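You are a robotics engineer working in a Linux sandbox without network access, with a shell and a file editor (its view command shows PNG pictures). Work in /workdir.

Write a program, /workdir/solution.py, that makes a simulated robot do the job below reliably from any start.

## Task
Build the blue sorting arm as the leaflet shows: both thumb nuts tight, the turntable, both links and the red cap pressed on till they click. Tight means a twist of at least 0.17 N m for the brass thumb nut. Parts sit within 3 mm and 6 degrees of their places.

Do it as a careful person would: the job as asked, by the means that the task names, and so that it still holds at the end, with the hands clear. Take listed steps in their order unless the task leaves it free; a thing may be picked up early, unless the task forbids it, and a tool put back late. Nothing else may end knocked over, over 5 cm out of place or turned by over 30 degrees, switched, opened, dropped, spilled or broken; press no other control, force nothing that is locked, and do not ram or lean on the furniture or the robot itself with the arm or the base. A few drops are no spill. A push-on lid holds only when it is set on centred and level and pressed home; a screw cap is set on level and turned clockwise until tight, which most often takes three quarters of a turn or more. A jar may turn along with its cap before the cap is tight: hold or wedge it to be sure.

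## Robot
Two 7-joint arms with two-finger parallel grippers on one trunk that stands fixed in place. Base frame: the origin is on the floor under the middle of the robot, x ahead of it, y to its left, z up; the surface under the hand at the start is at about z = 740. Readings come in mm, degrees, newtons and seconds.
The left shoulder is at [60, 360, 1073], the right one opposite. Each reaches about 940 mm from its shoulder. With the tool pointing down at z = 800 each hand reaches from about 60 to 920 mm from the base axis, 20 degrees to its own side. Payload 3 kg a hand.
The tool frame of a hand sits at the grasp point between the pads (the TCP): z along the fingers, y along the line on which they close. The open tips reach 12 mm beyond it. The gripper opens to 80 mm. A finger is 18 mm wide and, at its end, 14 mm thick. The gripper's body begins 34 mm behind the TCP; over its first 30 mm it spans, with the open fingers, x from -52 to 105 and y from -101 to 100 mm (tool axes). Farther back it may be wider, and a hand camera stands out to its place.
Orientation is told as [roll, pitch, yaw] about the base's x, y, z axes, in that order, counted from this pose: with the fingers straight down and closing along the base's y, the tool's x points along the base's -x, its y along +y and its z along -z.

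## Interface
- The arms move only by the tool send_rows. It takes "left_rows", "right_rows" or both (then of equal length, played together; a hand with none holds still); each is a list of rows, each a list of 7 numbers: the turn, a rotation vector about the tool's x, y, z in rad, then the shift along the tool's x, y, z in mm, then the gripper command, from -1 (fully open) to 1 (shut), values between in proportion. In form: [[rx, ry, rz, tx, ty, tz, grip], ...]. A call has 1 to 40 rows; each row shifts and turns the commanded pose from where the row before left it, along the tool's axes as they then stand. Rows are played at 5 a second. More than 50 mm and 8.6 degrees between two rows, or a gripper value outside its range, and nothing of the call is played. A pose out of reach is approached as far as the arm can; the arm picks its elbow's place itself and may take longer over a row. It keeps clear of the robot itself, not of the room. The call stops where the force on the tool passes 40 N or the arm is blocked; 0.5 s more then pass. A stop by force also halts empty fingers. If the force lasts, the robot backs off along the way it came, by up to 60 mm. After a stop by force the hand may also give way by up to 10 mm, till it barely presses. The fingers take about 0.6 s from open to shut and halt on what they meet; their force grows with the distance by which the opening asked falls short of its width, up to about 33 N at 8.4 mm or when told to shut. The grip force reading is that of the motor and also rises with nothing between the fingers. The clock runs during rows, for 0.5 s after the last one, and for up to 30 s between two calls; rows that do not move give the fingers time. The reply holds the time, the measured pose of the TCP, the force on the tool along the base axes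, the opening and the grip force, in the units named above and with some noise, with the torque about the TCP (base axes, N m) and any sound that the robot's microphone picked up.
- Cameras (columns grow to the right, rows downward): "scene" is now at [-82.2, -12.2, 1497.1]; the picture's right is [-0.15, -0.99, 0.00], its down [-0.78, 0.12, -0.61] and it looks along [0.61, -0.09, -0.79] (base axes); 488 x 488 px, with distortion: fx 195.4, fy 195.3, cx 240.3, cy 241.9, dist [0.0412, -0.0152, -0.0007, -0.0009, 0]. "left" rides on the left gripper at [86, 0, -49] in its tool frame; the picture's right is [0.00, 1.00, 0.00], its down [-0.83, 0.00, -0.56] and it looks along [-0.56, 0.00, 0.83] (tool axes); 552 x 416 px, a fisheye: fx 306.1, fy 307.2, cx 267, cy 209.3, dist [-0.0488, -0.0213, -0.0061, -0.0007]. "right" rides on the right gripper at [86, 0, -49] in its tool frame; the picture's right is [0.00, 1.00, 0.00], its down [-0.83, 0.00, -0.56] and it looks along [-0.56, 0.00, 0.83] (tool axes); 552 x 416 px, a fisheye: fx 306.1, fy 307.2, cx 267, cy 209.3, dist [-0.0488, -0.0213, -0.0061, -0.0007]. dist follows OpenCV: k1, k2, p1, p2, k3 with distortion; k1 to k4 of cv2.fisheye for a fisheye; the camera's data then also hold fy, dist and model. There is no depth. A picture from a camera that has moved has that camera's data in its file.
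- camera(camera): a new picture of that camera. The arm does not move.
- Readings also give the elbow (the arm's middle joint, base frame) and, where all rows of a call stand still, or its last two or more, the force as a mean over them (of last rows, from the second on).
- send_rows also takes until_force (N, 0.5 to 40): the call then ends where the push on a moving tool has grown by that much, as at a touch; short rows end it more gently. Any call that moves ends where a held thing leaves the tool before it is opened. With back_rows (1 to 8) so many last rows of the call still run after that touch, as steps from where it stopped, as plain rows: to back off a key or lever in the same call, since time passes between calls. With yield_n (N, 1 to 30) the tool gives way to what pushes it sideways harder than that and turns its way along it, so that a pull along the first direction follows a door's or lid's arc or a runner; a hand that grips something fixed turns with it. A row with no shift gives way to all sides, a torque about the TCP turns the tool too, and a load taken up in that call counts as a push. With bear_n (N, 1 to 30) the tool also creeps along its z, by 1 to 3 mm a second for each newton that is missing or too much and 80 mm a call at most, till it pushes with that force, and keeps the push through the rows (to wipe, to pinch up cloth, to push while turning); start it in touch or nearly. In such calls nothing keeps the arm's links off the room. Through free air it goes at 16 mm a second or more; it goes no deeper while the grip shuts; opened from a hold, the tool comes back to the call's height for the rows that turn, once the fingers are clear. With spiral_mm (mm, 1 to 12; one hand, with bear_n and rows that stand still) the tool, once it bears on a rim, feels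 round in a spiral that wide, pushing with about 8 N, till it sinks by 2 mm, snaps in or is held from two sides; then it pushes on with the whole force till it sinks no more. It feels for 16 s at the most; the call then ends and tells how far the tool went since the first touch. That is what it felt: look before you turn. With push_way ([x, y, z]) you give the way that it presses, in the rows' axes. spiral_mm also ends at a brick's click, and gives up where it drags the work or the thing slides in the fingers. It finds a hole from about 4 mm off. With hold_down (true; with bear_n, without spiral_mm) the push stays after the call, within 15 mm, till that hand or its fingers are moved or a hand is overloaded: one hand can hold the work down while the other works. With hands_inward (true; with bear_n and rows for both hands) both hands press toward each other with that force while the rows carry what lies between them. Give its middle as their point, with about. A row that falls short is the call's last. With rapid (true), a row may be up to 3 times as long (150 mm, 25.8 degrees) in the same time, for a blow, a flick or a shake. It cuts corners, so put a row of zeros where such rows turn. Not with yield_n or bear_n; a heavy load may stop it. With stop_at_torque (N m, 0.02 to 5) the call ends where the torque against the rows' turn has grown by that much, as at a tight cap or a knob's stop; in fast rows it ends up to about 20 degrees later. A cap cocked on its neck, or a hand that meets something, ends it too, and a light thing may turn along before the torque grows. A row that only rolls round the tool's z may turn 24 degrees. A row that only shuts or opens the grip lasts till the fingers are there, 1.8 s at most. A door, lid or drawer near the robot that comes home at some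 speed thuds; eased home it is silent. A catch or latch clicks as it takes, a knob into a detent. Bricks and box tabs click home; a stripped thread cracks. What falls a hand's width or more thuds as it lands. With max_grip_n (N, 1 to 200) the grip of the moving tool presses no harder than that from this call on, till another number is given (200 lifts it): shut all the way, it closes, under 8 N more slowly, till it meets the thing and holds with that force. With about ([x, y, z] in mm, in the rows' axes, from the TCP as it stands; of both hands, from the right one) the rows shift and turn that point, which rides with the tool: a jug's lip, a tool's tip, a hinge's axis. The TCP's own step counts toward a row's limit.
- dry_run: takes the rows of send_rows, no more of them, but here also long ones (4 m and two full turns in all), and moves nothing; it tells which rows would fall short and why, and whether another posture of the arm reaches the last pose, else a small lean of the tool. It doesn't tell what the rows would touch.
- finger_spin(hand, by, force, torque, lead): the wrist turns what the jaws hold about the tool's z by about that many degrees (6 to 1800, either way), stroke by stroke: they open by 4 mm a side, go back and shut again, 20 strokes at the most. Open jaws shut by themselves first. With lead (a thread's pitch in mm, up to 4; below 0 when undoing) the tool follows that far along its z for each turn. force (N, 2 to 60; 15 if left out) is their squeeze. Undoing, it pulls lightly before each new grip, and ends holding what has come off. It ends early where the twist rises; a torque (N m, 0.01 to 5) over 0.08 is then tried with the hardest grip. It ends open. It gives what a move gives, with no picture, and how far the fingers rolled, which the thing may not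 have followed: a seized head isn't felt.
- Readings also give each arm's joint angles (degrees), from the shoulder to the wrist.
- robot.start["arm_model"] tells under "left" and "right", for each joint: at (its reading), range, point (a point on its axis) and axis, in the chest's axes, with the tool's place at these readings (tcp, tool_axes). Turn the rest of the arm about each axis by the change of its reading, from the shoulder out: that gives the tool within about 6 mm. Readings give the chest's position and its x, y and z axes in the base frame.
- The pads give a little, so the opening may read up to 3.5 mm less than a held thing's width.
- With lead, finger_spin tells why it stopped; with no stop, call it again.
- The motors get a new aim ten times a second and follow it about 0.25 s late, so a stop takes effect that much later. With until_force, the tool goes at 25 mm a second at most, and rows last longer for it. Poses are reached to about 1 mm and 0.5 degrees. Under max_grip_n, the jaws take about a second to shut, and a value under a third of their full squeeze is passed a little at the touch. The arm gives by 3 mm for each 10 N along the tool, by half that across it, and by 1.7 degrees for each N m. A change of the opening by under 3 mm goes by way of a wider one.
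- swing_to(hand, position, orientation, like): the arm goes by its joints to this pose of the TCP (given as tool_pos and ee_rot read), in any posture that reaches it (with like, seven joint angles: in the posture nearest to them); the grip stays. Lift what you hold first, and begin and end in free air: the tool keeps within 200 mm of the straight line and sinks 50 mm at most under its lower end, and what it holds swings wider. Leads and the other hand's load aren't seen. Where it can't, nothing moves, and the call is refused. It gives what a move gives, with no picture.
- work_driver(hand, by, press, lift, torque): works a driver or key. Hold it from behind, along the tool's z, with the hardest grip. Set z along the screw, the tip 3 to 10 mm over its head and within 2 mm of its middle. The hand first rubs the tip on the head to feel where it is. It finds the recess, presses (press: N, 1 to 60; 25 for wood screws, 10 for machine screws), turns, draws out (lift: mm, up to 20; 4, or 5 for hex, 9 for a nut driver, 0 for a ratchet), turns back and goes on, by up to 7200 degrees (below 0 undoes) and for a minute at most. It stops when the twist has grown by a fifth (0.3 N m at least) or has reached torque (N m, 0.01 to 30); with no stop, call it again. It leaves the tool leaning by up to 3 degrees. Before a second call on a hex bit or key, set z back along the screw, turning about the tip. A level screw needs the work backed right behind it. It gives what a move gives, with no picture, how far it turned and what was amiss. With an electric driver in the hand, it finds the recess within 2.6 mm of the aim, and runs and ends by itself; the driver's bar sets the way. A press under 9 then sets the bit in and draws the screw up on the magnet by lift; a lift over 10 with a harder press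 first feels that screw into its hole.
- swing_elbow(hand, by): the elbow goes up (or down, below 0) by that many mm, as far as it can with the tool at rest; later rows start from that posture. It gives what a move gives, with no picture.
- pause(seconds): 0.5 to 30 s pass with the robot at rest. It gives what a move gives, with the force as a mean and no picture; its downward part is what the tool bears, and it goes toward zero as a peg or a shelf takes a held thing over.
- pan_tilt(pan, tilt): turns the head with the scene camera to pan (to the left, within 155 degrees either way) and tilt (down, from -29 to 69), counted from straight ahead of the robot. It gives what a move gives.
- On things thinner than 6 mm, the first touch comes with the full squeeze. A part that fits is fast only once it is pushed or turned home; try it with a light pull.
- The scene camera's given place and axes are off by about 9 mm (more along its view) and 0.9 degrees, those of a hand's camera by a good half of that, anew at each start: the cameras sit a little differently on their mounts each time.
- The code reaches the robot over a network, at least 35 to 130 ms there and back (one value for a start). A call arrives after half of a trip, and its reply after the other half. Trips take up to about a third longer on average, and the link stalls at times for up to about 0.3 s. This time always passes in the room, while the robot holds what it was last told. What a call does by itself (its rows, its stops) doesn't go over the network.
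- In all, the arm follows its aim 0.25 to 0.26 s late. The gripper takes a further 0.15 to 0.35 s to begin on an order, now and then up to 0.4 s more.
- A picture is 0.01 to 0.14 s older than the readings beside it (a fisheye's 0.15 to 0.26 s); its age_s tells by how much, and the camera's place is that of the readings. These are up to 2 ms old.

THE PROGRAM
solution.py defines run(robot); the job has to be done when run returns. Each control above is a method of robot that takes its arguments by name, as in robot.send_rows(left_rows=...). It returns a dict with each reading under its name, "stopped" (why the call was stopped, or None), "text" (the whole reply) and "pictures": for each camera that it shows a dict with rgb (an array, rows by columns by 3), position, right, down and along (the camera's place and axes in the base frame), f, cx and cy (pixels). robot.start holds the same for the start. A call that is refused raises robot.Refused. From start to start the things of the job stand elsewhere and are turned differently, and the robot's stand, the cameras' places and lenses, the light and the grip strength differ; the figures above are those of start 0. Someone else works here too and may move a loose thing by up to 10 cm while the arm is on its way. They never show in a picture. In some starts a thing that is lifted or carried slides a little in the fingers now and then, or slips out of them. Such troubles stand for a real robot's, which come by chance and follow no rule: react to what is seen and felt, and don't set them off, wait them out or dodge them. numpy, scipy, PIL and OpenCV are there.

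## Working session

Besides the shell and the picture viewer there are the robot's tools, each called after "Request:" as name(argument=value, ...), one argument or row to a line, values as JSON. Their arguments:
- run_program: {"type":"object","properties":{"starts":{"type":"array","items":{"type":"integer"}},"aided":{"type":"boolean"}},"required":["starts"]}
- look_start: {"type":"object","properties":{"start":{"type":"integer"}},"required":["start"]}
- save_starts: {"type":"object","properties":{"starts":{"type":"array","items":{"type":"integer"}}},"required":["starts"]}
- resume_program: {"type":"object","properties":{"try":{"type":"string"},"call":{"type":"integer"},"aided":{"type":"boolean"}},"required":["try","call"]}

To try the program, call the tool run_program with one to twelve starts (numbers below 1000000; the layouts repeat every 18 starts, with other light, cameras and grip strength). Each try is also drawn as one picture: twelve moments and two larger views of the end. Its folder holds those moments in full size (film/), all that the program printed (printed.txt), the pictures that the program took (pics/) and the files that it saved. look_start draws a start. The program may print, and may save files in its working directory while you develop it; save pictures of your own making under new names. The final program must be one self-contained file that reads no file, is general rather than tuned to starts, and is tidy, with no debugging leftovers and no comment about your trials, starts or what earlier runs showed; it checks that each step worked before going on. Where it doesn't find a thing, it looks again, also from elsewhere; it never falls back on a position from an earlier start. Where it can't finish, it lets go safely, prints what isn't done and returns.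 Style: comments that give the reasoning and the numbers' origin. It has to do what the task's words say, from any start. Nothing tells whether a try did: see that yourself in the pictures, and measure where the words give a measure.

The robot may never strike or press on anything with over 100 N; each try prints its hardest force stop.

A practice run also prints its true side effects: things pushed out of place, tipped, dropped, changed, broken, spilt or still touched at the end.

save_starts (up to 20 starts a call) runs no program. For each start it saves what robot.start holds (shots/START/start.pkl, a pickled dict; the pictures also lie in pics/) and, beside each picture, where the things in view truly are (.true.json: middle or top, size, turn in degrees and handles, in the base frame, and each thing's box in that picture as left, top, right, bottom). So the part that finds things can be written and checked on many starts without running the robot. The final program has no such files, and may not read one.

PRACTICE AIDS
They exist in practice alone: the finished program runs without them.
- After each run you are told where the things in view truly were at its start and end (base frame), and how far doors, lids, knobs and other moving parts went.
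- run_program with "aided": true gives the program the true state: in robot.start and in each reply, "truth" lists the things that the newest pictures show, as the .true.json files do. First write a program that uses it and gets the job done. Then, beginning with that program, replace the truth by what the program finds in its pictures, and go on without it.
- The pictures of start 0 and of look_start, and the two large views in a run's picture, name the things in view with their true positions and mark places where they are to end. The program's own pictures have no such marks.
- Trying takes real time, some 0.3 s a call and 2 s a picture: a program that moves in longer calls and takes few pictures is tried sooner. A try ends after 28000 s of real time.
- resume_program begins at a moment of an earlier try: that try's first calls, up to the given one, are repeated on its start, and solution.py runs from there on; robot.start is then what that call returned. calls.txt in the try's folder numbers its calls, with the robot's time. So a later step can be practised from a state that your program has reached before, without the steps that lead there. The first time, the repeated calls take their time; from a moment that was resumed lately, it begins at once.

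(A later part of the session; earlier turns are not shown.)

```bash
cd /workdir; cat src/30_* src/40_*
```

```text
# --------------------------------------------------------------------------------------------
# The arms
# --------------------------------------------------------------------------------------------

POINTING_DOWN = frame(np.diag([-1.0, 1.0, -1.0]))   # the tool at roll, pitch and yaw zero
WIDEST = 80.0


class Chain:
    """The joints of one arm, to foresee what it can reach and where its links will be."""

    def __init__(self, model, chest):
        self.zero = np.radians(model['at'])
        low, high = np.radians(model['range']).T
        self.middle, self.span = (low + high) / 2, (high - low) / 2
        self.axes = unit(np.array(model['axis']) @ chest[:3, :3].T)
        self.points = apply(chest, model['point'])
        self.tool = chest @ frame(np.array(model['tool_axes']).T, model['tcp'])
        self.cross = np.cross(np.eye(3), self.axes[:, None])
        self.shoulder = self.points[0]
        self.wrist = apply(inv(self.tool), self.points[6])

    def place(self, joints):
        """Axes and points of the joints, and the tool's pose, for many sets of joint angles."""
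        a = (joints - self.zero)[..., None, None]
        turns = np.eye(3) + np.sin(a) * self.cross + (1 - np.cos(a)) * (self.cross @ self.cross)
        axes, points = np.zeros((2, len(joints), 7, 3))
        moved = np.tile(SAME, (len(joints), 1, 1))
        for j in range(7):
            axes[:, j] = moved[:, :3, :3] @ self.axes[j]
            points[:, j] = moved[:, :3, :3] @ self.points[j] + moved[:, :3, 3]
            moved[:, :3, :3] = moved[:, :3, :3] @ turns[:, j]
            moved[:, :3, 3] = points[:, j] - moved[:, :3, :3] @ self.points[j]
        return axes, points, moved @ self.tool

    def solve(self, poses, joints=None):
        """Joint angles for the poses, and how many degrees they keep from the limits (-1: no reach).

        Damped least squares; the spare joint keeps the upper arm untwisted and the joints off their limits.
        """
        fresh = joints is None
        if fresh:
            joints = self.upright(poses)
        for _ in range(22 if fresh else 10):
            axes, points, tool = self.place(joints)
            turn = Rotation.from_matrix(poses[:, :3, :3] @ tool[:, :3, :3].transpose(0, 2, 1)).as_rotvec()
            miss = np.c_[(poses[:, :3, 3] - tool[:, :3, 3]) / 300, turn]
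            rates = np.concatenate([np.cross(axes, tool[:, None, :3, 3] - points) / 300, axes], 2)
            wish = -0.25 * np.clip((joints - self.middle) / self.span, -1.05, 1.05) ** 9 * (np.arange(7) < 6)
            wish[:, 2] -= 0.1 * joints[:, 2]
            left = miss - (wish[:, None] @ rates)[:, 0]
            gram = rates.transpose(0, 2, 1) @ rates + 2e-4 * np.eye(6)
            step = wish + (rates @ np.linalg.solve(gram, left[..., None]))[..., 0]
            joints = joints + step * np.minimum(1, 0.4 / (abs(step).max(1, keepdims=True) + 1e-9))
        if fresh:
            joints = self.middle + (joints - self.middle + math.pi) % (2 * math.pi) - math.pi
        room = np.degrees(self.span - abs(joints - self.middle))
        # The elbow is straight some 21 degrees before its limit; near there the arm loses its reach.
        room[:, 3] = np.minimum(room[:, 3], np.degrees(joints[:, 3] - self.middle[3] + self.span[3]) - 30)
        return joints, np.where(norm(miss) < 0.01, room.min(1), -1)

    def upright(self, poses):
        """First guesses: the posture of the start, swung toward the wrist and rolled like the tool."""
        joints = np.tile(self.zero, (len(poses), 1))
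        wrists = poses[:, :3, :3] @ self.wrist + poses[:, :3, 3]
        swing = np.radians(bearing(wrists - self.shoulder) - bearing(self.tool[:3, 3] - self.shoulder))
        turn = poses[:, :3, :3] @ self.tool[:3, :3].T
        roll = np.arctan2(turn[:, 1, 0] - turn[:, 0, 1], turn[:, 0, 0] + turn[:, 1, 1])
        joints[:, 0] += swing * np.sign(self.axes[0, 2])
        joints[:, 6] += (roll - swing) * np.sign(self.axes[6, 2])
        return joints

    def balls(self, joints):
        """Centres of balls of radius LINK_RADIUS that cover the links from the gripper to the shoulder."""
        _, points, tool = self.place(joints)
        flange = tool[:, :3, 3] - 125 * tool[:, :3, 2]
        stations = [flange, points[:, 6], points[:, 4], points[:, 3], points[:, 0]]
        return np.concatenate([np.linspace(a, b, n, endpoint=False, axis=1)
                               for a, b, n in zip(stations, stations[1:], (2, 2, 6, 4))], 1)


LINK_RADIUS = 62.0


@functools.lru_cache(maxsize=256)
def hand_boxes(inner, outer, sweep=0):
    """The gripper as boxes (middles, half sizes) in tool axes; y stands for both sides.

    The fingers cover all openings from inner to outer; sweep draws the hand out backward, to
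    cover its way in.  Sizes are from the task, the fingers' bend from a picture.
    """
    a, b = inner / 2, outer / 2
    limits = np.array([[(-9, 9), (a, b + 14), (-11, 12)],
                       [(-9.5, 9.5), (a + 2, b + 22), (-22, -11)],
                       [(-10, 10), (a + 12, b + 27), (-34, -22)],
                       [(-32, 32), (-101, 101), (-100, -34)],
                       [(-52, 0), (-20, 20), (-92, -48)],
                       [(0, 105), (-17, 17), (-100, -34)]], float)
    limits[:, 2, 0] -= sweep
    return limits.mean(2), np.diff(limits)[..., 0] / 2


def hand_corners(boxes):
    corners = boxes[0][:, None] + boxes[1][:, None] * np.array(list(itertools.product(BOTH, repeat=3)))
    return np.vstack([corners.reshape(-1, 3), corners[:3].reshape(-1, 3) * (1, -1, 1)])


def hand_gap(tools, boxes, points):
    """For each tool pose, how far the nearest of the points stays outside the hand."""
    gaps = np.full(len(tools), 99.0)
    if len(points):
        points = points.T.astype(np.float32)
        for i in range(0, len(tools), 32):
            back = tools[i:i + 32, :3, :3].transpose(0, 2, 1).astype(np.float32)
            local = back @ points - back @ tools[i:i + 32, :3, 3:].astype(np.float32)
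            x, y, z = local[:, 0], abs(local[:, 1]), local[:, 2]
            for middle, half in zip(boxes[0].tolist(), boxes[1].tolist()):
                out = np.maximum(np.maximum(abs(x - middle[0]) - half[0], abs(y - middle[1]) - half[1]),
                                 abs(z - middle[2]) - half[2])
                gaps[i:i + 32] = np.minimum(gaps[i:i + 32], out.min(1))
    return gaps


class Arm:
    """One arm with its latest readings, its camera, and the part it holds."""

    def __init__(self, robot, side):
        start = robot.start
        self.robot, self.side = robot, side
        self.chain = Chain(start['arm_model'][side], frame(np.array(start['chest axes']).T, start['chest position']))
        self.part = None     # the part in the fingers
        self.hold = None     # its pose in tool axes
        self.held_width = 0.0
        self.shunned = []    # tool poses at which an attempt has failed
        self.clicked = False
        self.read(start)
        self.aim = self.pose
        self.asked = self.opening
        self.camera = Camera(start['pictures'][side], self.pose)

    def read(self, reply):
        def value(name):
            return np.array(reply[f'{self.side}_{name}'], float)

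        self.pose = frame(Rotation.from_euler('xyz', value('ee_rot'), degrees=True).as_matrix(),
                          value('tool_pos')) @ POINTING_DOWN
        self.joints = np.radians(value('joint angles'))
        self.force = value('mean force' if f'{self.side}_mean force' in reply else 'force')
        self.torque, self.opening = value('ft_torque'), float(value('opening'))
        self.stopped = reply.get('stopped') or ''
        self.clicked |= any(word in str(reply.get('heard')) for word in ('snap', 'click'))

    def rows(self, poses, start):
        grip = float(np.clip(1 - 2 * self.asked / WIDEST, -1, 1))
        steps = [untwist(inv(a) @ b).tolist() for a, b in zip([start, *poses], poses)]
        return [[*step[3:], *step[:3], grip] for step in steps]

    def near(self, pose, distance, turn):
        return all(np.less(apart(self.pose, pose), (distance, turn)))

    def play(self, poses, **options):
        self.read(self.robot.send_rows(**{self.side + '_rows': self.rows(poses, self.aim)}, **options))
        self.aim = poses[-1]

    def send(self, poses=(), still=2, **options):
        """Go through the poses, then stand still for some rows, since the arm follows late."""
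        poses = [*poses] + [poses[-1] if len(poses) else self.aim] * still
        for i in range(0, len(poses), 40):
            self.play(poses[i:i + 40], **options)
            if self.stopped:
                break
        for _ in range(2):
            if not (self.stopped or options or self.near(self.aim, 2.5, 1.5)):
                self.play([self.aim] * 2)
        # The joints stick and slip by about a millimetre round the commanded pose.  Taking
        # half of the miss into the aim removes a steady offset without chasing that scatter.
        if self.stopped or 'bear_n' in options or not self.near(self.aim, 5, 3):
            self.aim = self.pose
        else:
            self.aim = self.aim @ twist(untwist(inv(self.aim) @ self.pose) / 2)
        if self.part and self.stopped and not options:
            stopped = self.stopped
            self.play([self.aim] * 3)   # time for the fingers to shut, should they be empty
            self.stopped = stopped
        if self.part and self.opening < self.held_width - 3:
            self.part.lose(apply(self.pose @ self.hold, self.part.shape.middle))
            self.part = None
            raise Trouble('it slipped out of the fingers')

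    def reaches(self, poses, start=None):
        """Ask the robot whether it can go through the poses."""
        poses = poses[:-1][::math.ceil(len(poses) / 36)] + poses[-1:]
        reply = self.robot.dry_run(**{self.side + '_rows': self.rows(poses, self.aim if start is None else start)})
        return 'every row is in reach' in reply['text']

    def glide(self, pose, step=8.0, **options):
        """A straight move.  The usual 8 mm a row is slow enough for the force stop to keep a bump light."""
        self.send(between(self.aim, pose, step), **options)

    def settle(self, pose, within=0.6, tries=4):
        """Repeat a short move till the scatter of the joints happens to be small."""
        for _ in range(tries):
            if self.near(pose, within, 0.6):
                break
            self.aim = self.pose @ twist(untwist(inv(self.pose) @ self.aim) * 0.4)
            self.glide(pose)

    def bear(self, way, force, **options):
        """Creep along a direction till the tool pushes with that force."""
        self.send(still=4, bear_n=force, push_way=(way @ self.aim[:3, :3]).tolist(), **options)

    def open(self, width):
        self.asked = min(width, WIDEST)
        self.send(still=1)
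# --------------------------------------------------------------------------------------------
# What is known of the room, and ways through it
# --------------------------------------------------------------------------------------------

class Room:
    def __init__(self, arms):
        self.arms = arms
        self.base, self.board, self.racks, self.leaflet = (Thing(s) for s in (BASE, BOARD, RACKS, LEAFLET))
        self.parts = leaflet_steps()

    def other(self, arm):
        return self.arms[arm is self.arms[0]]

    def things(self, but=None):
        """All that stands at a known place."""
        held = [arm.part for arm in self.arms]
        return [t for t in (self.base, self.board, self.racks, self.leaflet, *self.parts)
                if t.pose is not None and t is not but and t not in held]

    def cloud(self, near, reach, but=None):
        """Surface points of the things, as far as they are within reach of any of the near points."""
        points = np.vstack([np.zeros((0, 3))] + [apply(t.pose, t.shape.cloud) for t in self.things(but)])
        return points[np.isfinite(cKDTree(near).query(points, distance_upper_bound=reach)[0])]

    def lost(self):
        return [part for part in self.parts if part.pose is None and not part.missing]

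    def built(self):
        return [self.base] + [part for part in self.parts if part.fitted]

    def goal(self, part, back=0):
        """Where a part belongs, or so many mm before that on its way in.

        Its mates tell where; a round one can't tell how it is turned, and then the base does.
        """
        place = shift(-back * part.way) @ part.place
        poses = np.array([mate.pose @ inv(mate.place) @ place for mate in part.mates] or [self.base.pose @ place])
        turns = [p[:3, :3] for p, mate in zip(poses, part.mates) if not mate.kind.round]
        axes = Rotation.from_matrix(turns).mean().as_matrix() if turns else (self.base.pose @ place)[:3, :3]
        return frame(axes, poses[:, :3, 3].mean(0))

    def slab_gap(self, points, wary=True):
        """How far points stay from the table, the board, the base's plate and the leaflet.

        While a part's place is not known, all below the top of the tallest part counts as solid.
        """
        gap = points[..., 2] - TABLE - (85 if wary and self.lost() else 0)
        for thing in (self.board, self.base, self.leaflet):
            if thing.pose is not None:
                slab = thing.shape.bodies[0].corners
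                local = apply(inv(thing.pose), points) - slab.mean(0)
                gap = np.minimum(gap, (abs(local) - np.ptp(slab, axis=0) / 2).max(-1))
        return gap

    def floor(self, point):
        """Height of the table, board or base's plate under a point."""
        heights = TABLE + np.arange(20, -1, -0.5)
        column = np.c_[np.tile(point[:2], (len(heights), 1)), heights]
        return heights[np.argmax(self.slab_gap(column, False) <= 0.25)]

    def corner_gap(self, tools, corners):
        return self.slab_gap(moved(tools, corners)).min(-1)

    def link_gap(self, arm, joints, alone=False):
        """How far the links behind the gripper stay from the things and, unless alone, from the other arm."""
        balls = arm.chain.balls(joints)
        gap = self.slab_gap(balls) - LINK_RADIUS
        low = balls[..., 2] < TABLE + 260   # nothing but the leaflet is higher than 180
        if low.any():
            points = self.cloud(balls[low], 120)
            if len(points):
                gap[low] = np.minimum(gap[low], cKDTree(points).query(balls[low])[0] - LINK_RADIUS)
        if alone:
            return gap.min(1)
        other = self.other(arm)
        mine, theirs = (np.concatenate([a.chain.balls(q), self.hand_balls(a, q)], 1)
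                        for a, q in ((arm, joints), (other, other.joints[None])))
        return np.minimum(gap.min(1), norm(mine[:, :, None] - theirs[0]).min((1, 2)) - 2 * LINK_RADIUS - 15)

    @staticmethod
    def hand_balls(arm, joints):
        return moved(arm.chain.place(joints)[2], np.array([(0, 55, -65), (0, -55, -65), (55, 0, -65), (0, 0, -35)]))

    def gaps(self, arm, tools, joints, opening, load=None):
        """Clearance of the whole arm, and of its load (part, pose in tool axes), at each tool pose."""
        boxes = hand_boxes(0, round(opening))
        points = self.cloud(tools[:, :3, 3] - 30 * tools[:, :3, 2], 175, load and load[0])
        gap = np.minimum.reduce([hand_gap(tools, boxes, points), self.corner_gap(tools, hand_corners(boxes)),
                                 self.link_gap(arm, joints)])
        if load:
            local = apply(load[1], thin(load[0].shape.cloud, 5.0))
            gap = np.minimum(gap, self.corner_gap(tools, local))
            if len(points):
                gap = np.minimum(gap, cKDTree(points).query(moved(tools, local), distance_upper_bound=60)[0].min(1))
        return gap

    def routes(self, arm, start, end, opening, load=None):
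        """Clear ways between two tool poses, as row poses: straight, then over ever higher arches."""
        ends, room = arm.chain.solve(np.array([start, end]))
        if room[1] <= 0:
            return
        top = max(start[2, 3], end[2, 3])
        for height in [None] + [top + lift for lift in (0, 30, 70, 120, 190) if top + lift < 1160 or not lift]:
            a, b = (p if height is None else shift(0, 0, height - p[2, 3]) @ p for p in (start, end))
            # Turning as the joints would, rather than the short way, keeps the wrist within its range.
            count = 2 + int(max(norm(b[:3, 3] - a[:3, 3]) / 11, np.degrees(abs(ends[1] - ends[0])).sum() / 5))
            guesses = np.linspace(*ends, count)
            across = arm.chain.place(guesses)[2]
            across[:, :3, 3] = np.linspace(a[:3, 3], b[:3, 3], count)
            up, down = between(start, a, 11), between(b, end, 11)
            tools = np.array([start, *up, *across[1:], *down])
            guesses = np.vstack([[ends[0]] * (len(up) + 1), guesses[1:], [ends[1]] * len(down)])
            joints, spare = arm.chain.solve(tools, guesses)
            if spare[len(up) + 3:].min(initial=1) <= 0:
                continue
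            gap = self.gaps(arm, tools, joints, opening, load)
            # 16 mm of room on the way; near its ends only as much as they have themselves.
            gone = np.cumsum(np.r_[0, norm(np.diff(tools[:, :3, 3], axis=0))])
            wanted = np.minimum(np.minimum(gap[0] - 1 + 0.1 * gone, gap[-1] - 1 + 0.1 * (gone[-1] - gone)), 16)
            if (gap >= wanted).all():
                yield self.paced(tools, gap)

    @staticmethod
    def paced(tools, gap):
        """Thin a dense way out to rows: long ones in the open, short ones near things."""
        kept = [0]
        for i in range(1, len(tools) - 1):
            distance, turn = apart(tools[kept[-1]], tools[i + 1])
            if distance > np.clip(gap[kept[-1]:i + 3].min(), 12, 46) or turn > 8.2:
                kept.append(i)
        return [tools[i] for i in kept[1:]] + [tools[-1]]

    def travel(self, arm, pose):
        """Take the hand to a pose by a clear way; False where there is none."""
        load = arm.part and (arm.part, arm.hold)
        for way in itertools.islice(self.routes(arm, arm.aim, pose, max(arm.opening, arm.asked), load), 2):
            if arm.reaches(way):
                way = [p for a, b in zip([arm.aim, *way], way) for p in between(a, b, 48, 8.4)]
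                arm.send(way)
                if arm.stopped or not arm.near(pose, 20, 6):
                    raise Trouble(f'the {arm.side} hand was stopped on its way ({arm.stopped or "out of reach"})')
                return True
        return False
```

```bash
cd /workdir; sed -n 205,262p src/10_*; cat src/50_* 
```

```text
        self.middle = (self.low + self.high) / 2
        self.radius = norm(self.corners - self.middle).max()

    def inside(self, points):
        within = np.maximum.reduceat(points @ self.planes[:, :3].T - self.planes[:, 3], self.first, 1) < 1e-6
        for j, (i, _) in enumerate(self.holes, len(self.bodies)):
            within[:, i] &= ~within[:, j]
        return within[:, :len(self.bodies)].any(1)

    def hides(self, points, eye, slack=0.2):
        """Which points the shape hides from the eye; slack keeps it from hiding its own skin."""
        gap = self.planes[:, 3] - slack * self.sign - points @ self.planes[:, :3].T
        rate = (eye - points) @ self.planes[:, :3].T + 1e-9
        cut = gap / rate
        enter = np.maximum(np.maximum.reduceat(np.where(rate < 0, cut, -1e9), self.first, 1), 0)
        leave = np.minimum(np.minimum.reduceat(np.where(rate > 0, cut, 1e9), self.first, 1), 1)
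        hit = enter < leave
        for j, (i, _) in enumerate(self.holes, len(self.bodies)):
            hit[:, i] &= (enter[:, j] > enter[:, i]) | (leave[:, j] < leave[:, i])
        return hit[:, :len(self.bodies)].any(1)

    def edges(self):
        """True edges only: a small ring round a seam between flush solids lies just half inside."""
        found = []
        a = np.arange(24)[:, None] * math.pi / 12 + 0.1
        for solid in self.solids + [hole for _, hole in self.holes]:
            edge = solid.edges(self.step)
            u = unit(np.cross(edge[:, 3:], (0.31, 0.53, 0.79)))[:, None]
            ring = edge[:, None, :3] + 0.45 * (u * np.cos(a) + np.cross(edge[:, None, 3:], u) * np.sin(a))
            count = self.inside(ring.reshape(-1, 3)).reshape(-1, 24).sum(1)
            found.append(edge[solid.paint | ((count % 24 > 0) & (abs(count - 12) > 1))])
        return np.vstack(found)

    def shafts(self):
        """Points along the axes of the round bodies, with direction and radius."""
        found = [np.zeros((0, 7))]
        for body in self.bodies:
            if body.smooth:
                a, b = body.low.mean(0), body.high.mean(0)
                count = max(1, round(norm(b - a) / self.step))
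                points = a + (b - a) * (np.arange(count)[:, None] + 0.5) / count
                found.append(np.c_[points, np.tile([*unit(b - a), norm(body.low[0] - a)], (count, 1))])
        return np.vstack(found)

    def lines(self, eye):
        """The edges, and the outlines of the round bodies as seen from the eye."""
        middle, axis, radius = self.shafts[:, :3], self.shafts[:, 3:6], self.shafts[:, 6:]
        out = eye - middle
        out -= axis * (out * axis).sum(1, keepdims=True)
        near = np.minimum(radius / (norm(out)[:, None] + 1e-9), 1)
        side = np.cross(axis, unit(out)) * np.sqrt(1 - near ** 2)
        return np.vstack([self.edges] + [np.c_[middle + radius * (unit(out) * near + k * side), axis]
                                         for k in (1, -1)])

    def aspects(self):
# --------------------------------------------------------------------------------------------
# The hand cameras
# --------------------------------------------------------------------------------------------

# Range of hues and least saturation.  The board is a blue of under 0.3, the racks an orange of under 0.55.
HUES = {'blue': (214, 255, 0.33), 'brass': (37, 65, 0.42), 'orange': (16, 39, 0.6), 'red': (-20, 14, 0.42)}


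class Camera:
    """A fisheye on a gripper.  Its given place is some mm off, so the mount gets calibrated."""

    def __init__(self, picture, tool):
        axes = Rotation.from_matrix(np.array([picture[k] for k in ('right', 'down', 'along')]).T).as_matrix()
        self.given = self.mount = inv(tool) @ frame(axes, picture['position'])
        self.focal = np.array([picture['f'], picture['fy']])
        self.centre = np.array([picture['cx'], picture['cy']])
        self.lens = np.r_[np.array(picture['dist'])[::-1], 1]
        self.size = np.array(picture['rgb'].shape[1::-1])
        self.field = 0.97 * self.focal[0]   # the picture is black beyond one focal length from its centre

    def project(self, local):
        off = np.hypot(local[..., 0], local[..., 1]) + 1e-9
        theta = np.arctan2(off, local[..., 2])
        scale = np.where(theta < 1.3, theta * np.polyval(self.lens, theta ** 2), 3.0) / off
        return self.centre + self.focal * scale[..., None] * local[..., :2]

    def rays(self, pixels):
        flat = (pixels - self.centre) / self.focal
        theta = bent = norm(flat)
        for _ in range(8):
            theta = np.minimum(bent / np.polyval(self.lens, theta ** 2), 1.3)
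        return np.concatenate([unit(flat) * np.sin(theta)[..., None], np.cos(theta)[..., None]], -1)

    def covers(self, pixels, margin=4):
        return (((pixels > margin) & (pixels < self.size - 1 - margin)).all(-1)
                & (norm(pixels - self.centre) < self.field - margin))


@functools.lru_cache(maxsize=64)
def hand_shape(opening, own):
    """The gripper as something that blocks the view; its own camera sees only fingers and palm."""
    middles, halves = (part[:4 if own else 6] for part in hand_boxes(opening, opening))
    middles, halves = np.vstack([middles, middles[:3] * (1, -1, 1)]), np.vstack([halves, halves[:3]])
    return Shape([box(*zip(middle - half, middle + half)) for middle, half in zip(middles, halves)])


def hidden(points, eye, things):
    """Which points the things hide from the eye."""
    hid = np.zeros(len(points), bool)
    sights = unit(points - eye)
    for thing in things:
        middle = thing.middle - eye
        passing = ~hid & (middle @ middle - np.maximum(sights @ middle, 0) ** 2 < thing.shape.radius ** 2)
        if passing.any() and thing.shape is not BOARD:
            back = inv(thing.pose)
            hid[passing] = thing.shape.hides(apply(back, points[passing]), apply(back, eye))
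    return hid


class View:
    """A picture, with the camera and the tool pose that took it and the hands that may be in it."""

    def __init__(self, rgb, camera, tool, hands):
        self.camera, self.tool, self.hands = camera, tool, hands
        # Exposure differs from picture to picture: bring the brighter parts of the table to one level.
        image = cv2.GaussianBlur(rgb.astype(np.float32), (0, 0), 0.6)
        self.image = image * np.float32(160 / np.percentile(image[:290:3, 60:-60:3].mean(2), 75))

    @property
    def pose(self):
        return self.tool @ self.camera.mount

    @property
    def eye(self):
        return self.pose[:3, 3]

    def project(self, points):
        return self.camera.project(apply(inv(self.pose), points))

    def rays(self, pixels):
        return self.camera.rays(pixels) @ self.pose[:3, :3].T

    def at_height(self, pixels, z):
        rays = self.rays(pixels)
        return self.eye + rays * ((z - self.eye[2]) / np.minimum(rays[..., 2:], -0.05))

    def sees(self, points, things=()):
        return self.camera.covers(self.project(points)) & ~hidden(points, self.eye, [*self.hands, *things])

    def trace(self, thing, others):
        """The thing's visible edges: points, their pixels, the normals there, and their lengths in pixels."""
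        lines = thing.shape.lines(apply(inv(thing.pose), self.eye))
        points = apply(thing.pose, lines[:, :3])
        seen = self.sees(points, [thing, *others])
        points = points[seen]
        pixels = self.project(points)
        along = self.project(points + lines[seen, 3:] @ thing.pose[:3, :3].T * 0.1) - pixels
        return points, pixels, unit(along[:, ::-1] * (-1, 1)), norm(along) * 10 * thing.shape.step

    def match(self, pixels, normals, reach, contrast):
        """How far along each normal the picture has its likeliest edge, and how clear that is (0 to 1)."""
        steps = np.arange(-reach - 1, reach + 1.01, 0.5)
        along = normals[:, None, ::-1] * (-1, 1)
        across = pixels[:, None] + normals[:, None] * steps[:, None]
        profile = sum(cv2.remap(self.image, (across + along * side).astype(np.float32), None, cv2.INTER_CUBIC)
                      for side in (-1.2, 0, 1.2)) / 3
        slope = norm(profile[:, 2:] - profile[:, :-2])
        before, here, after, steps = slope[:, :-2], slope[:, 1:-1], slope[:, 2:], steps[2:-2]
        peaks = (here >= after) & (here > before) & (here > 2)
        best = np.argmax(peaks * np.sqrt(here) * np.exp(-0.5 * (steps / (0.6 * reach)) ** 2), 1)
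        a, b, c, found = (v[np.arange(len(best)), best] for v in (before, here, after, peaks))
        return (steps[best] + 0.25 * found * (a - c) / np.minimum(a - 2 * b + c, -1e-6),
                found * np.clip((b - 2) / (contrast - 2), 0, 1))

    def tensor(self):
        """Products of the picture's slopes (xx, xy, yy), summed over the colours."""
        dx, dy = (cv2.Sobel(self.image, -1, *order) / 8 for order in ((1, 0), (0, 1)))
        return np.dstack([(dx * dx).sum(2), (dx * dy).sum(2), (dy * dy).sum(2)])

    def edge_maps(self):
        """How clear an edge each pixel has, for each of eight directions of its normal."""
        xx, xy, yy = cv2.split(self.tensor)
        clear = np.clip((np.sqrt(xx + yy) - 3) / 8, 0, 1)
        twice = np.arctan2(2 * xy, xx - yy)
        return [clear * np.clip(2 * np.cos(twice - k * math.pi / 4) - 0.8, 0, 1) for k in range(8)]

    @functools.lru_cache(maxsize=32)
    def tint(self, colour):
        """Which pixels have a part's colour.  Steel mirrors its surroundings, so it is told by its corners."""
        hue, saturation, value = cv2.split(cv2.cvtColor(self.image, cv2.COLOR_RGB2HSV))
        if colour in HUES:
            first, last, least = HUES[colour]
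            return ((hue - first) % 360 < last - first) & (saturation > least) & (value > 20)
        if colour == 'steel':
            xx, xy, yy = cv2.split(cv2.GaussianBlur(self.tensor, (0, 0), 3))
            return ((xx + yy) / 2 - np.hypot((xx - yy) / 2, xy) > 12) & (saturation < 0.4)
        # Black and white are judged against what is round them, since the arms cast deep shadows.
        patch = np.ones((round(70 * self.camera.focal[0] / max(self.eye[2] - TABLE, 120)),) * 2)
        if colour == 'black':
            ground = cv2.morphologyEx(cv2.medianBlur(value, 5), cv2.MORPH_CLOSE, patch)
            return (value < 0.68 * ground) & (value < 125) & (ground > 100) & (saturation < 0.45)
        red = cv2.medianBlur(np.ascontiguousarray(self.image[..., 0]), 5)
        return (red > 1.1 * cv2.morphologyEx(red, cv2.MORPH_OPEN, patch)) & (saturation < 0.2)

    def covered(self, things):
        """The pixels that show these things, with a small margin.  Parts may lie on the base's plate."""
        mask = np.zeros(self.image.shape[:2], np.uint8)
        for thing in [*things, *self.hands]:
            for body in thing.shape.bodies[thing.shape in (BASE, BOARD):]:
                pixels = self.project(apply(thing.pose, body.outline))
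                pixels = pixels[norm(pixels - self.camera.centre) < 1.3 * self.camera.field]
                if len(pixels) > 2:
                    cv2.fillConvexPoly(mask, cv2.convexHull(pixels.round().astype(np.int32)), 1)
        return cv2.dilate(mask, np.ones((5, 5))) > 0


def agreement(thing, views, others, slack=1.0):
    """The share of the thing's visible edges that the pictures show, and their length in pixels."""
    shown = length = 1e-6
    for view in views:
        _, pixels, normals, lengths = view.trace(thing, others)
        if len(pixels):
            miss, clear = view.match(pixels, normals, 3, thing.shape.contrast)
            shown += lengths @ (clear * np.exp(-0.5 * (miss / slack) ** 2))
            length += lengths.sum()
    return shown / length, length


def fit(things, views, others, spread, reaches=(6, 4, 3, 2, 2), axes=SAME, offset=(0, 0, 0), cameras=()):
    """Move the things, as one body, till their edges lie on those in the pictures.

    spread: how far they may be from their present pose (three shifts, three turns, in the given axes).
    reaches: how many pixels to search in each round, beginning at the given offset.
    The mounts of the given cameras are fitted too.
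    """
    for thing in things:
        thing.pose = shift(offset) @ thing.pose
    home = frame(axes[:3, :3], things[0].middle)
    # The task gives the error of a hand camera's mount as about 5 mm and 0.5 degrees.
    spread = np.r_[spread, [4, 4, 4, 0.6, 0.6, 0.6] * len(cameras)].reshape(-1, 6)
    stiffness = (spread * np.repeat([1, math.pi / 180], 3)).ravel() ** -2.0
    moved = np.concatenate([offset @ axes[:3, :3], np.zeros(3), *[untwist(inv(c.given) @ c.mount) for c in cameras]])
    for reach in reaches:
        rates, misses, weights = [np.zeros((0, len(moved)))], [[]], [[]]
        for view, thing in itertools.product(views, things):
            points, pixels, normals, lengths = view.trace(thing, [t for t in things + others if t is not thing])
            if not len(points):
                continue
            miss, clear = view.match(pixels, normals, reach, thing.shape.contrast)
            slope = ((view.project(points[:, None] + 0.1 * np.eye(3)) - pixels[:, None]) @ normals[..., None])[..., 0] * 10
            rate = np.zeros((len(points), len(moved)))
            for i, (pose, sign) in enumerate([(home, 1)] + [(view.pose, -(c is view.camera)) for c in cameras]):
                pull = sign * slope @ pose[:3, :3]
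                rate[:, 6 * i:6 * i + 6] = np.c_[pull, np.cross(apply(inv(pose), points), pull)]
            rates.append(rate)
            misses.append(miss)
            weights.append(clear * np.minimum(lengths, 8) / 8)   # neighbouring pixels err alike
        rates, misses, weights = (np.concatenate(v) for v in (rates, misses, weights))
        step = np.zeros(len(moved))
        for width in (0.6, 0.4, 0.3, 0.25, 0.25):
            trust = weights / (1 + ((rates @ step - misses) / (width * reach)) ** 2) ** 2 / (0.3 * reach) ** 2
            step = np.linalg.solve(rates.T * trust @ rates + np.diag(stiffness),
                                   rates.T @ (trust * misses) - stiffness * moved)
        moved += step
        motion = home @ twist(step[:6]) @ inv(home)
        home = frame(home[:3, :3], apply(motion, home[:3, 3]))
        for thing in things:
            thing.pose = motion @ thing.pose
        for camera, change in zip(cameras, step[6:].reshape(-1, 6)):
            camera.mount = camera.mount @ twist(change)


def merit(share, length):
    """Shown edges count for a pose and missing ones against it, so that of two poses with one
    outline the one wins that also explains the holes and steps."""
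    return (share - 0.45) * length


def refine(thing, views, others, spread, axes=SAME, hop=3.5):
    """Fit a thing from its present pose and from a few beside it, since a fit can catch on the
    wrong one of two parallel edges.  Returns the share of its edges that the pictures show."""
    start, best = thing.pose, None
    hops = [k * hop * axes[:3, i] for i in range(3) if spread[i] > hop / 2 for k in BOTH]
    for offset in [np.zeros(3)] + hops:
        thing.pose = start
        fit([thing], views, others, spread, axes=axes, offset=offset)
        found = agreement(thing, views, others)
        if best is None or merit(*found) > merit(*best[0]) + 0.02 * found[1]:
            best = found, thing.pose
    thing.pose = best[1]
    return best[0][0]
```

```bash
cd /workdir; cat src/55_* src/60_*
```

```text
# --------------------------------------------------------------------------------------------
# Finding a part whose place is not known
# --------------------------------------------------------------------------------------------

FREE = (12, 12, 12, 15, 15, 15)   # spread for the fit of a part that may lie anyhow


def plan_view(layer, views, known, middle, reach, height):
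    """A level grid of 4 mm cells round a point, and for each cell the mean of what layer(view) shows there."""
    steps = np.arange(-reach, reach, 4.0)
    grid = np.dstack([*np.meshgrid(middle[0] + steps, middle[1] + steps), np.full((len(steps),) * 2, height)])
    hits, looks = np.zeros((2, *grid.shape[:2]), np.float32)
    for view in views:
        pixels = view.project(grid).astype(np.float32)
        free = ~view.covered(known)
        weight = view.camera.covers(pixels) * (300 / norm(grid - view.eye)) ** 2
        hits += weight * cv2.remap(np.float32(free * layer(view)), pixels, None, cv2.INTER_LINEAR)
        looks += weight * (cv2.remap(np.float32(free), pixels, None, cv2.INTER_LINEAR) + 0.3)
    return grid, hits / (looks + 0.02)


def peaks(heat, spacing, count, least):
    """Cells (row, column) with the highest values, down to a fifth of the best."""
    least = max(least, 0.2 * heat.max())
    for _ in range(count):
        row, column = np.unravel_index(np.argmax(heat), heat.shape)
        if heat[row, column] >= least:
            yield row, column
            cv2.circle(heat, (int(column), int(row)), round(spacing), 0, -1)


def patches(kind, views, known, board, middle, reach, floor):
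    """The places within reach of a point where the views show the part's colour, the strongest first."""
    grid, shares = plan_view(lambda view: view.tint(kind.colour), views, known, middle, reach, floor + 9)
    # The table ends some 40 mm before the board, and the dark floor beyond must not outweigh a black part.
    local = apply(inv(board), grid) - BOARD.middle
    shares[(abs(local[..., 0] - 20) > 240) | (abs(local[..., 1]) > 520)] *= 0.25
    size = min(kind.shape.radius, 45) / 4
    return [grid[cell] for cell in peaks(cv2.GaussianBlur(shares, (0, 0), 0.4 * size), size, 7, 0.04)]


def seek_base(views):
    """The base's pose, or None.  All round its plate the picture steps down in red, to the bluish board."""
    grid, red = plan_view(lambda view: view.image[..., 0], views, [], (600, 0), 560, TABLE + MAT + 8)
    level = cv2.GaussianBlur(np.log(red + 10), (0, 0), 1)
    slopes = np.dstack(np.gradient(level)[::-1]) * (cv2.erode(red, np.ones((7, 7))) > 30)[..., None]
    plate = BASE.bodies[0].corners
    length, width = np.ptp(plate, axis=0)[:2]
    yaws = range(0, 180, 4)
    scores = np.zeros((len(yaws), *red.shape), np.float32)
    for (i, yaw), side in itertools.product(enumerate(yaws), range(4)):
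        out, along = spin(Z, yaw + 90 * side)[:2, :2].T
        depth, span = (width, length) if side % 2 else (length, width)
        steps = np.pad(np.clip(-slopes @ out / 0.025, -1, 1), 40)
        for column, row in np.round((out * depth / 2 + along * span * np.linspace(-0.45, 0.45, 10)[:, None]) / 4).astype(int):
            scores[i] += steps[40 + row:, 40 + column:][:len(red), :len(red)] / 40
    found = [(0.65, None)]
    for row, column in peaks(scores.max(0), 8, 4, 0.3):
        for over in (0, 180):
            turn = spin(Z, yaws[scores[:, row, column].argmax()] + over)
            base = Thing(BASE, shift(*grid[row, column, :2], TABLE + MAT) @ turn @ shift(-plate.mean(0) * (1, 1, 0)))
            fit([base], views, [], (20, 20, 10, 1, 1, 10), (14, 10, 8, 6, 4, 3, 2, 2))
            found.append((agreement(base, views, [], 1.5)[0], base.pose))
    pose = max(found, key=lambda f: f[0])[1]
    return None if pose is None else shift(*pose[:2, 3], TABLE + MAT) @ spin(Z, bearing(pose[:3, 0]))


def seek_leaflet(views, board):
    """The leaflet's pose: its foot is the first long edge behind the board.  Unseen, it is taken to be right there."""
    feet = np.array([[board @ shift(x, 0, -MAT) @ spin(Z, yaw) for yaw in np.arange(-15, 15.1, 0.75)]
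                     for x in np.arange(BOARD.high[0] + 16, 300, 2)])
    points = moved(feet, np.linspace(-150, 150, 40)[:, None] * Y)
    hits, looks = np.zeros((2, *feet.shape[:2]))
    for view in views:
        pixels = view.project(points.reshape(len(points), -1, 3)).astype(np.float32)
        seen = view.camera.covers(pixels) * cv2.remap(np.float32(~view.covered([])), pixels, None, cv2.INTER_NEAREST)
        clear = seen * cv2.remap(np.max(view.edge_maps(), 0), pixels, None, cv2.INTER_LINEAR)
        hits, looks = (total + v.reshape(points.shape[:3]).sum(2) for total, v in ((hits, clear), (looks, seen)))
    scores = hits / (looks + 10)
    row = np.argmax(scores.max(1) > max(0.75 * scores.max(), 0.3))
    foot = feet[row, scores[row].argmax() if row else 20]
    trials = [Thing(LEAFLET, foot @ shift(0, y, 0) @ LEAFLET_LEAN) for y in range(-60, 61, 3)]
    return shift(-2 * foot[:3, 0]) @ max(trials, key=lambda trial: agreement(trial, views, [], 2.0)[0]).pose


def guesses(kind, view, known, place, floor, count=6):
    """Poses near a place that suit one picture best: all the part's lies, slid over maps of its edges."""
    shape = kind.shape
    poses, leans = kind.lies
    poses = poses.copy()
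    heights = floor + moved(poses, kind.centre[None])[:, 0, 2]
    poses[:, :3, 3] += np.c_[np.tile(place[:2], (len(poses), 1)), np.full(len(poses), floor)]
    ways, lines, counts = shape.aspects
    toward = (view.eye - moved(poses, shape.middle[None])) @ poses[:, :3, :3]
    aspect = np.argmax(toward[:, 0] @ ways.T, 1)
    pixels = view.project(moved(poses, lines[aspect, :, :3]))
    along = view.project(moved(poses, lines[aspect, :, :3] + 0.1 * lines[aspect, :, 3:])) - pixels
    layers = np.round(np.arctan2(along[..., 0], -along[..., 1]) * 8 / math.pi).astype(int) % 8
    pixels = np.concatenate([pixels, view.project(moved(poses, kind.marrow))], 1)
    layers = np.c_[layers, np.full((len(poses), len(kind.marrow)), 8)]

    # Yaws are 10 degrees apart, so an edge may be off by a twelfth of the radius: the maps are spread by that.
    stride = max(2, round(shape.radius / 12 * view.camera.focal[0] / norm(place - view.eye)))
    maps = [cv2.blur(cv2.dilate(m, np.ones((stride + 1 | 1,) * 2)), (stride | 1,) * 2) for m in view.edge_maps()]
    maps = np.array(maps + [view.tint(kind.colour) | (kind.colour == 'steel')], np.float32)
    maps[:, view.covered(known) | ~view.camera.covers(np.dstack(np.mgrid[:maps.shape[1], :maps.shape[2]][::-1]))] = 0.3
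    slides = stride * np.array(list(itertools.product(range(-7, 8), repeat=2)))
    maps = np.pad(maps, ((0, 0), *[(14 * stride,) * 2] * 2), constant_values=0.3)
    pixels = np.clip(pixels.round().astype(int), -7 * stride, view.camera.size - 1 + 7 * stride) + 14 * stride
    index = (layers * maps.shape[1] + pixels[..., 1]) * maps.shape[2] + pixels[..., 0]
    weights = np.r_[np.full(64, 1 / 64), np.full(len(kind.marrow), 0.5 / len(kind.marrow))]
    scores = np.array([maps.ravel()[index + row * maps.shape[2] + column] @ weights for column, row in slides])
    merit = (scores.max(0) - 0.75) * (counts[aspect] / counts.mean()) ** 0.5 - leans / 1000

    found = []
    for i in np.argsort(-merit)[:300]:
        centre = apply(poses[i], kind.centre)
        pose = shift(view.at_height(view.project(centre) + slides[scores[:, i].argmax()], heights[i]) - centre) @ poses[i]
        if all(np.greater(apart(kind.nearest(pose, other), other, kind.centre), (8, 22)).any() for other in found):
            found.append(pose)
            if len(found) == count:
                break
    return found


def colour_share(kind, pose, views, known):
    """The share of a part's visible pixels that have its colour."""
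    points, hits, count = apply(pose, kind.marrow), 0, 1e-6
    for view in views:
        columns, rows = view.project(points[view.sees(points, known)]).round().astype(int).T
        hits, count = hits + view.tint(kind.colour)[rows, columns].sum(), count + len(rows)
    return hits / count


def plausible(kind, pose, views, known):
    coloured = kind.colour == 'steel' or colour_share(kind, pose, views, known) > 0.4
    return coloured and Thing(kind.shape, pose).bottom > TABLE - 4


def nearest_views(views, place, count):
    return sorted((v for v in views if v.sees(place[None])[0]), key=lambda v: norm(v.eye - place))[:count]


def search(kind, views, known, place, floor):
    """The pose near a place that suits the views best, as (merit, share of shown edges, pose)."""
    views = nearest_views(views, place, 3)
    found = []
    for view in views[:2]:
        reach = np.clip(kind.shape.radius / 5 * view.camera.focal[0] / norm(view.eye - place), 4, 12)
        for pose in guesses(kind, view, known, place, floor):
            trial = Thing(kind.shape, pose)
            fit([trial], views, known, FREE, np.geomspace(reach, 2, 7).round())
            found.append((merit(*agreement(trial, views, known)), trial))
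    best = (-math.inf, 0, None)
    for _, trial in sorted(found, key=lambda f: -f[0])[:3]:
        refine(trial, views, known, FREE, trial.pose)
        share, length = agreement(trial, views, known)
        if merit(share, length) > best[0] and plausible(kind, trial.pose, views, known):
            best = merit(share, length), share, trial.pose
    return best
# --------------------------------------------------------------------------------------------
# Looking
# --------------------------------------------------------------------------------------------

def pointing(place, yaw=0, pitch=0):
    """A tool pose with level fingers; a positive pitch lifts the camera."""
    return shift(place) @ spin(Z, yaw) @ spin(Y, pitch) @ POINTING_DOWN


class Eyes:
    """Takes the hand cameras where they see well, and keeps the room's things up to date."""

    def __init__(self, room):
        self.room = room
        self.active = room.arms[0]   # the arm at work; the other is parked
        self.build_views = []        # the latest pictures of the build

    def use(self, arm):
        self.park(self.room.other(arm))
        self.active = arm

    def park(self, arm):
        """Out to its own side, where it is clear of the other arm and of the view."""
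        place = np.array([350, math.copysign(500, arm.chain.shoulder[1]), 1080])
        if not arm.near(pointing(place), 30, 10) and not self.room.travel(arm, pointing(place)):
            raise Trouble(f'the {arm.side} hand has no clear way out')

    def picture(self, arm):
        rgb = arm.robot.camera(camera=arm.side)['pictures'][arm.side]['rgb']
        hands = [Thing(hand_shape(round(a.opening), a is arm), a.pose) for a in self.room.arms]
        return View(rgb, arm.camera, arm.pose, hands)

    def look(self, arm, points, distance, earlier=(), but=None, turned=0):
        """A picture of the points from about that distance, from another side than the earlier views.

        turned: by how much the hand should also be turned from those views.  None if there is no way.
        """
        room, camera, target = self.room, arm.camera, points.mean(0)
        # The fingers fill the lower third of the picture, so the target is put above the middle.
        spots = [apply(camera.mount, reach * camera.rays(camera.centre + pixel))
                 for pixel in ((0, -55), (-100, -40), (100, -40)) for reach in (distance, 1.35 * distance)]
        turns = [pointing(target, yaw, pitch) for yaw in range(-180, 180, 20) for pitch in (-35, -18, 0, 20)]
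        tools = np.array([turn @ shift(-spot) for turn in turns for spot in spots])
        joints, spare = arm.chain.solve(tools)
        eyes = (tools @ camera.mount)[:, :3, 3]
        cost = (np.degrees(abs(joints - arm.joints)).sum(1) / 200 + np.maximum(20 - spare, 0) / 20
                + 3 * np.log(norm(eyes - target)))
        for view in earlier:
            cost += np.maximum(45 - angle(eyes - target, view.eye - target), 0) / 12
            cost += np.maximum(turned - angle(tools[:, :3, 1], view.tool[:3, 1]), 0) / 20
        best = [i for i in np.argsort(cost) if spare[i] > 3]
        load = arm.part and (arm.part, arm.hold)
        for batch in (np.array(best[i:i + 60]) for i in range(0, len(best), 60)):
            batch = batch[room.gaps(arm, tools[batch], joints[batch], arm.opening, load) > 14]
            for i in batch:
                blocking = [t for t in room.things(but) if t is not room.board]
                blocking += [Thing(hand_shape(round(arm.opening), True), tools[i])]
                other = room.other(arm)
                blocking += [Thing(hand_shape(round(other.opening), False), other.pose)]
                cost[i] += 6 * hidden(points, eyes[i], blocking).mean()
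            for i in sorted(batch, key=lambda i: cost[i])[:5]:
                if room.travel(arm, tools[i]):
                    return self.picture(arm)
        return None

    def close_views(self, points, distance, but=None, count=2):
        """Pictures of the points from different sides, by the arm that is better placed."""
        def effort(arm):
            return abs(norm(points.mean(0) - arm.chain.shoulder) - 500) - 120 * (arm is self.active)

        views = []
        for arm in sorted(self.room.arms, key=effort):
            self.use(arm)
            while len(views) < count and (view := self.look(arm, points, distance, views, but)):
                views.append(view)
            if len(views) == count:
                return views
        raise Trouble('there is no place to look from')

    def overviews(self, arm, places):
        """Pictures from high above the places, with the camera lifted so as to look nearly straight down."""
        self.use(arm)
        views = []
        for x, y in places:
            poses = [pointing((x - back, y, TABLE + 310), 0, pitch) for back, pitch in ((0, 15), (50, 0), (110, -15))]
            if any(self.room.travel(arm, pose) for pose in poses):
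                views.append(self.picture(arm))
        return views

    def sweep(self, arm):
        """Overviews of the arm's half of the board and the table beside it."""
        side = np.sign(arm.chain.shoulder[1])
        return self.overviews(arm, apply(self.room.base.pose, [(-40, 330 * side, 0), (0, 60 * side, 0)])[:, :2])

    def survey(self):
        """Find the base, calibrate both cameras on it, and find the parts."""
        room, views = self.room, []
        for arm in room.arms[::-1]:
            side = np.sign(arm.chain.shoulder[1])
            for place in ((560, 200 * side), (500, 0), (660, 60 * side), (450, 400 * side)):
                if room.base.pose is None:
                    views = self.overviews(arm, [place])
                    room.base.pose = seek_base(views) if views else None
        if room.base.pose is None:
            raise Trouble('the base is not to be found')
        self.follow_base()
        room.leaflet.pose = seek_leaflet(views, room.board.pose)
        close = []
        for arm in room.arms[::-1]:
            views += self.sweep(arm)
            # Views with the hand turned different ways tell the mount's error from the base's place.
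            own = []
            while len(own) < 4 and (view := self.look(arm, room.base.marks + Z, 200, own, room.base, 60)):
                own.append(view)
            close += own
        cameras = [arm.camera for arm in room.arms]
        fit([room.base], views + close, [], (10, 10, 0.3, 0.1, 0.1, 3), (24, 18, 14, 10, 8, 6, 4, 3, 2, 2, 2),
            cameras=cameras)
        if any(agreement(room.base, [v for v in views + close if v.camera is c], [])[0] < 0.6 for c in cameras):
            raise Trouble('the cameras do not agree on the base')
        self.follow_base()
        room.leaflet.pose = seek_leaflet(views, room.board.pose)
        self.build_views = close[-2:]

        racked = [part for part in room.parts if part.rack is not None]
        for part in racked:
            part.pose = room.board.pose @ part.rack
        for part in racked:
            if refine(part, nearest_views(views + close, part.middle, 4), room.things(part), (3, 3, 1, 3, 3, 3)) < 0.5:
                part.pose = None
        doubtful = []
        for part in sorted(room.lost(), key=lambda p: (p.kind.colour == 'steel', -p.shape.radius)):
            _, share, part.pose = self.candidates(part, views + close, room.board.middle, 520)[0]
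            if part.pose is not None and share < 0.7:
                doubtful.append(part)
        for part in doubtful:
            self.measure(part)
        self.find_lost()

    def follow_base(self):
        self.room.board.pose = self.room.racks.pose = self.room.base.pose

    def candidates(self, part, views, middle, reach, floor=None):
        """Poses that the views suggest for a part, as search gives them, the best first."""
        room, known, found = self.room, self.room.things(part), [(-math.inf, 0, None)]
        for place in patches(part.kind, views, known, room.board.pose, middle, reach, floor or TABLE + MAT):
            if not any(share > 0.65 and norm(apply(pose, part.shape.middle) - place) < part.shape.radius
                       for _, share, pose in found):
                found.append(search(part.kind, views, known, place, floor or room.floor(place)))
        return sorted(found, key=lambda f: -f[0])

    def find_lost(self):
        """Look for each lost part where it was last seen, then all over the table."""
        room, wide = self.room, []
        for part in room.lost():
            last = part.last_seen
            if last is not None:
                spot = np.array([*last[:2], TABLE + 20])
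                views = self.close_views(spot + 40 * np.vstack([np.eye(3, 3), -np.eye(2, 3)]), 230, count=3)
                # A part that fell over the build may have come to rest on top of it.
                floors = [None] + [TABLE + h for h in (55, 85, 115) if norm(spot - room.base.middle) < 170]
                found = sorted((f for floor in floors for f in self.candidates(part, views, spot, 200, floor)),
                               key=lambda f: -f[0])
                if self.confirm(part, found):
                    continue
            wide = wide or [view for arm in room.arms for view in self.sweep(arm)]
            part.missing = not self.confirm(part, self.candidates(part, wide, room.board.middle, 600))

    def confirm(self, part, candidates):
        for _, share, pose in candidates[:3]:
            if share > 0.35:
                part.pose = pose
                if self.measure(part):
                    return True
        return False

    def measure(self, part):
        """Take two close pictures of a loose part and fit its pose; False, and the part lost, if it isn't there."""
        room, kind, start = self.room, part.kind, part.pose
        views = self.close_views(part.marks, 130 + part.shape.radius, part)
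        known, place, floor = room.things(part), part.middle, max(part.bottom, TABLE)
        if part.rack is not None:
            racked = room.board.pose @ part.rack
            if np.less(apart(kind.nearest(start, racked), racked, kind.centre), (6, 12)).all():
                part.pose = racked
                if refine(part, views, known, (2, 2, 0.3, 1.5, 1.5, 2), racked) > 0.55:
                    return True
        part.pose = start
        refine(part, views, known, FREE, start)
        share, length = agreement(part, views, known)
        found = [search(kind, views, known, place, floor if floor > TABLE + 25 else room.floor(place))]
        if plausible(kind, part.pose, views, known):
            found.append((merit(share, length), share, part.pose))
        _, share, pose = max(found, key=lambda f: f[0])
        if share < 0.5:
            part.lose(place)
            return False
        # A part that is all but at rest on the floor is taken to be so, unless the pictures object.
        part.pose = kind.levelled(pose)
        part.pose = shift(0, 0, room.floor(part.middle) - part.bottom) @ part.pose
        if np.greater(apart(kind.nearest(part.pose, pose), pose, kind.centre), (3, 9)).any() \
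                or refine(part, views, known, (3, 3, 0.05, 0.05, 0.05, 5)) < share - 0.04:
            part.pose = pose
        part.pose, part.missing = kind.rolled(part.pose), False
        return True

    def check(self, view, part):
        """Just before a grip: are the part and its loose neighbours still where they were measured?"""
        room, measured = self.room, part.pose
        for other in room.parts:
            if other.pose is not None and not other.fitted and norm(other.middle - part.middle) < 170:
                trial, known = Thing(other.shape, other.pose), room.things(other)
                if view.sees(other.marks).mean() > 0.7:
                    fit([trial], [view], known, (3, 3, 0.5, 1, 1, 5), (4, 3, 2))
                    share, length = agreement(trial, [view], known, 1.5)
                    coloured = other.kind.colour != 'steel' and colour_share(other.kind, other.pose, [view], known) > 0.4
                    if length > 60 and share < 0.35 and not coloured:
                        other.lose()
        if room.lost():
            raise Trouble(f'the {room.lost()[0].name} is not where it was')
        trial = Thing(part.shape, measured)
        share = refine(trial, [view], room.things(part), (3, 3, 0.3, 0.5, 0.5, 5))
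        distance, turn = apart(part.kind.nearest(trial.pose, measured), measured, part.kind.centre)
        if share < 0.4 or distance > 2.5 or turn > 5:
            raise Trouble('it has moved since it was measured')

    def measure_build(self, views):
        """Fit the base and all that is on it as one body, since the board slides when pushed."""
        room, built = self.room, self.room.built()
        fit(built, views, [t for t in room.things() if t not in built], (2, 2, 0.1, 0.05, 0.05, 0.7), (4, 3, 2, 2))
        self.follow_base()

    def measure_mates(self, part, views):
        for mate in part.mates:
            fit([mate], views, self.room.things(mate), (1, 1, 0.3, 1, 1, 1), (3, 2, 2))

    def measure_hold(self, arm):
        """See how the part sits in the fingers; where it has slid, the other hand's camera looks too."""
        room, part, gripped = self.room, arm.part, arm.pose @ arm.hold
        views, known = [self.picture(arm)], room.things()
        part.pose = gripped
        share = refine(part, views, known, (1.5, 0.3, 1.5, 1, 3, 1), arm.pose)
        distance, turn = apart(part.kind.nearest(part.pose, gripped), gripped, part.kind.centre)
        if share < 0.5 or distance > 2 or turn > 3:
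            other = room.other(arm)
            second = self.look(other, part.marks, 170 + part.shape.radius)
            self.park(other)
            found = []
            for turn in (0, -12, 12, -25, 25):
                part.pose = spin(arm.pose[:3, 1], turn, arm.pose[:3, 3]) @ gripped
                share = refine(part, views + [second] * bool(second), known, (8, 0.5, 8, 2, 15, 2), arm.pose, 5)
                found.append((share - abs(turn) / 1000, part.pose))
            share, part.pose = max(found, key=lambda f: f[0])
        if share < 0.4:
            part.pose = gripped
        arm.hold = inv(arm.pose) @ part.pose
        views[0].hands.append(Thing(part.shape, part.pose))
        return views[0]

    def verify(self, part, raised=0):
        """Look whether a part sits in its place, or so many mm above it; one that doesn't counts as loose again."""
        room, kind = self.room, part.kind
        part.fitted = False
        views = self.build_views = self.close_views(part.marks, 140 + part.shape.radius, part)
        self.measure_build(views)
        self.measure_mates(part, views)
        part.pose = goal = room.goal(part, raised)
        if refine(part, views, room.things(part), (2.5, 2.5, 2.5, 3, 3, 3), goal) < 0.45:
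            part.lose(apply(goal, part.shape.middle))
        else:
            part.pose = kind.nearest(part.pose, goal)
            # The task allows 3 mm and 6 degrees.
            part.fitted = bool(np.less(apart(part.pose, goal, kind.centre), (2.5, 5.5)).all())
        return part.fitted
```

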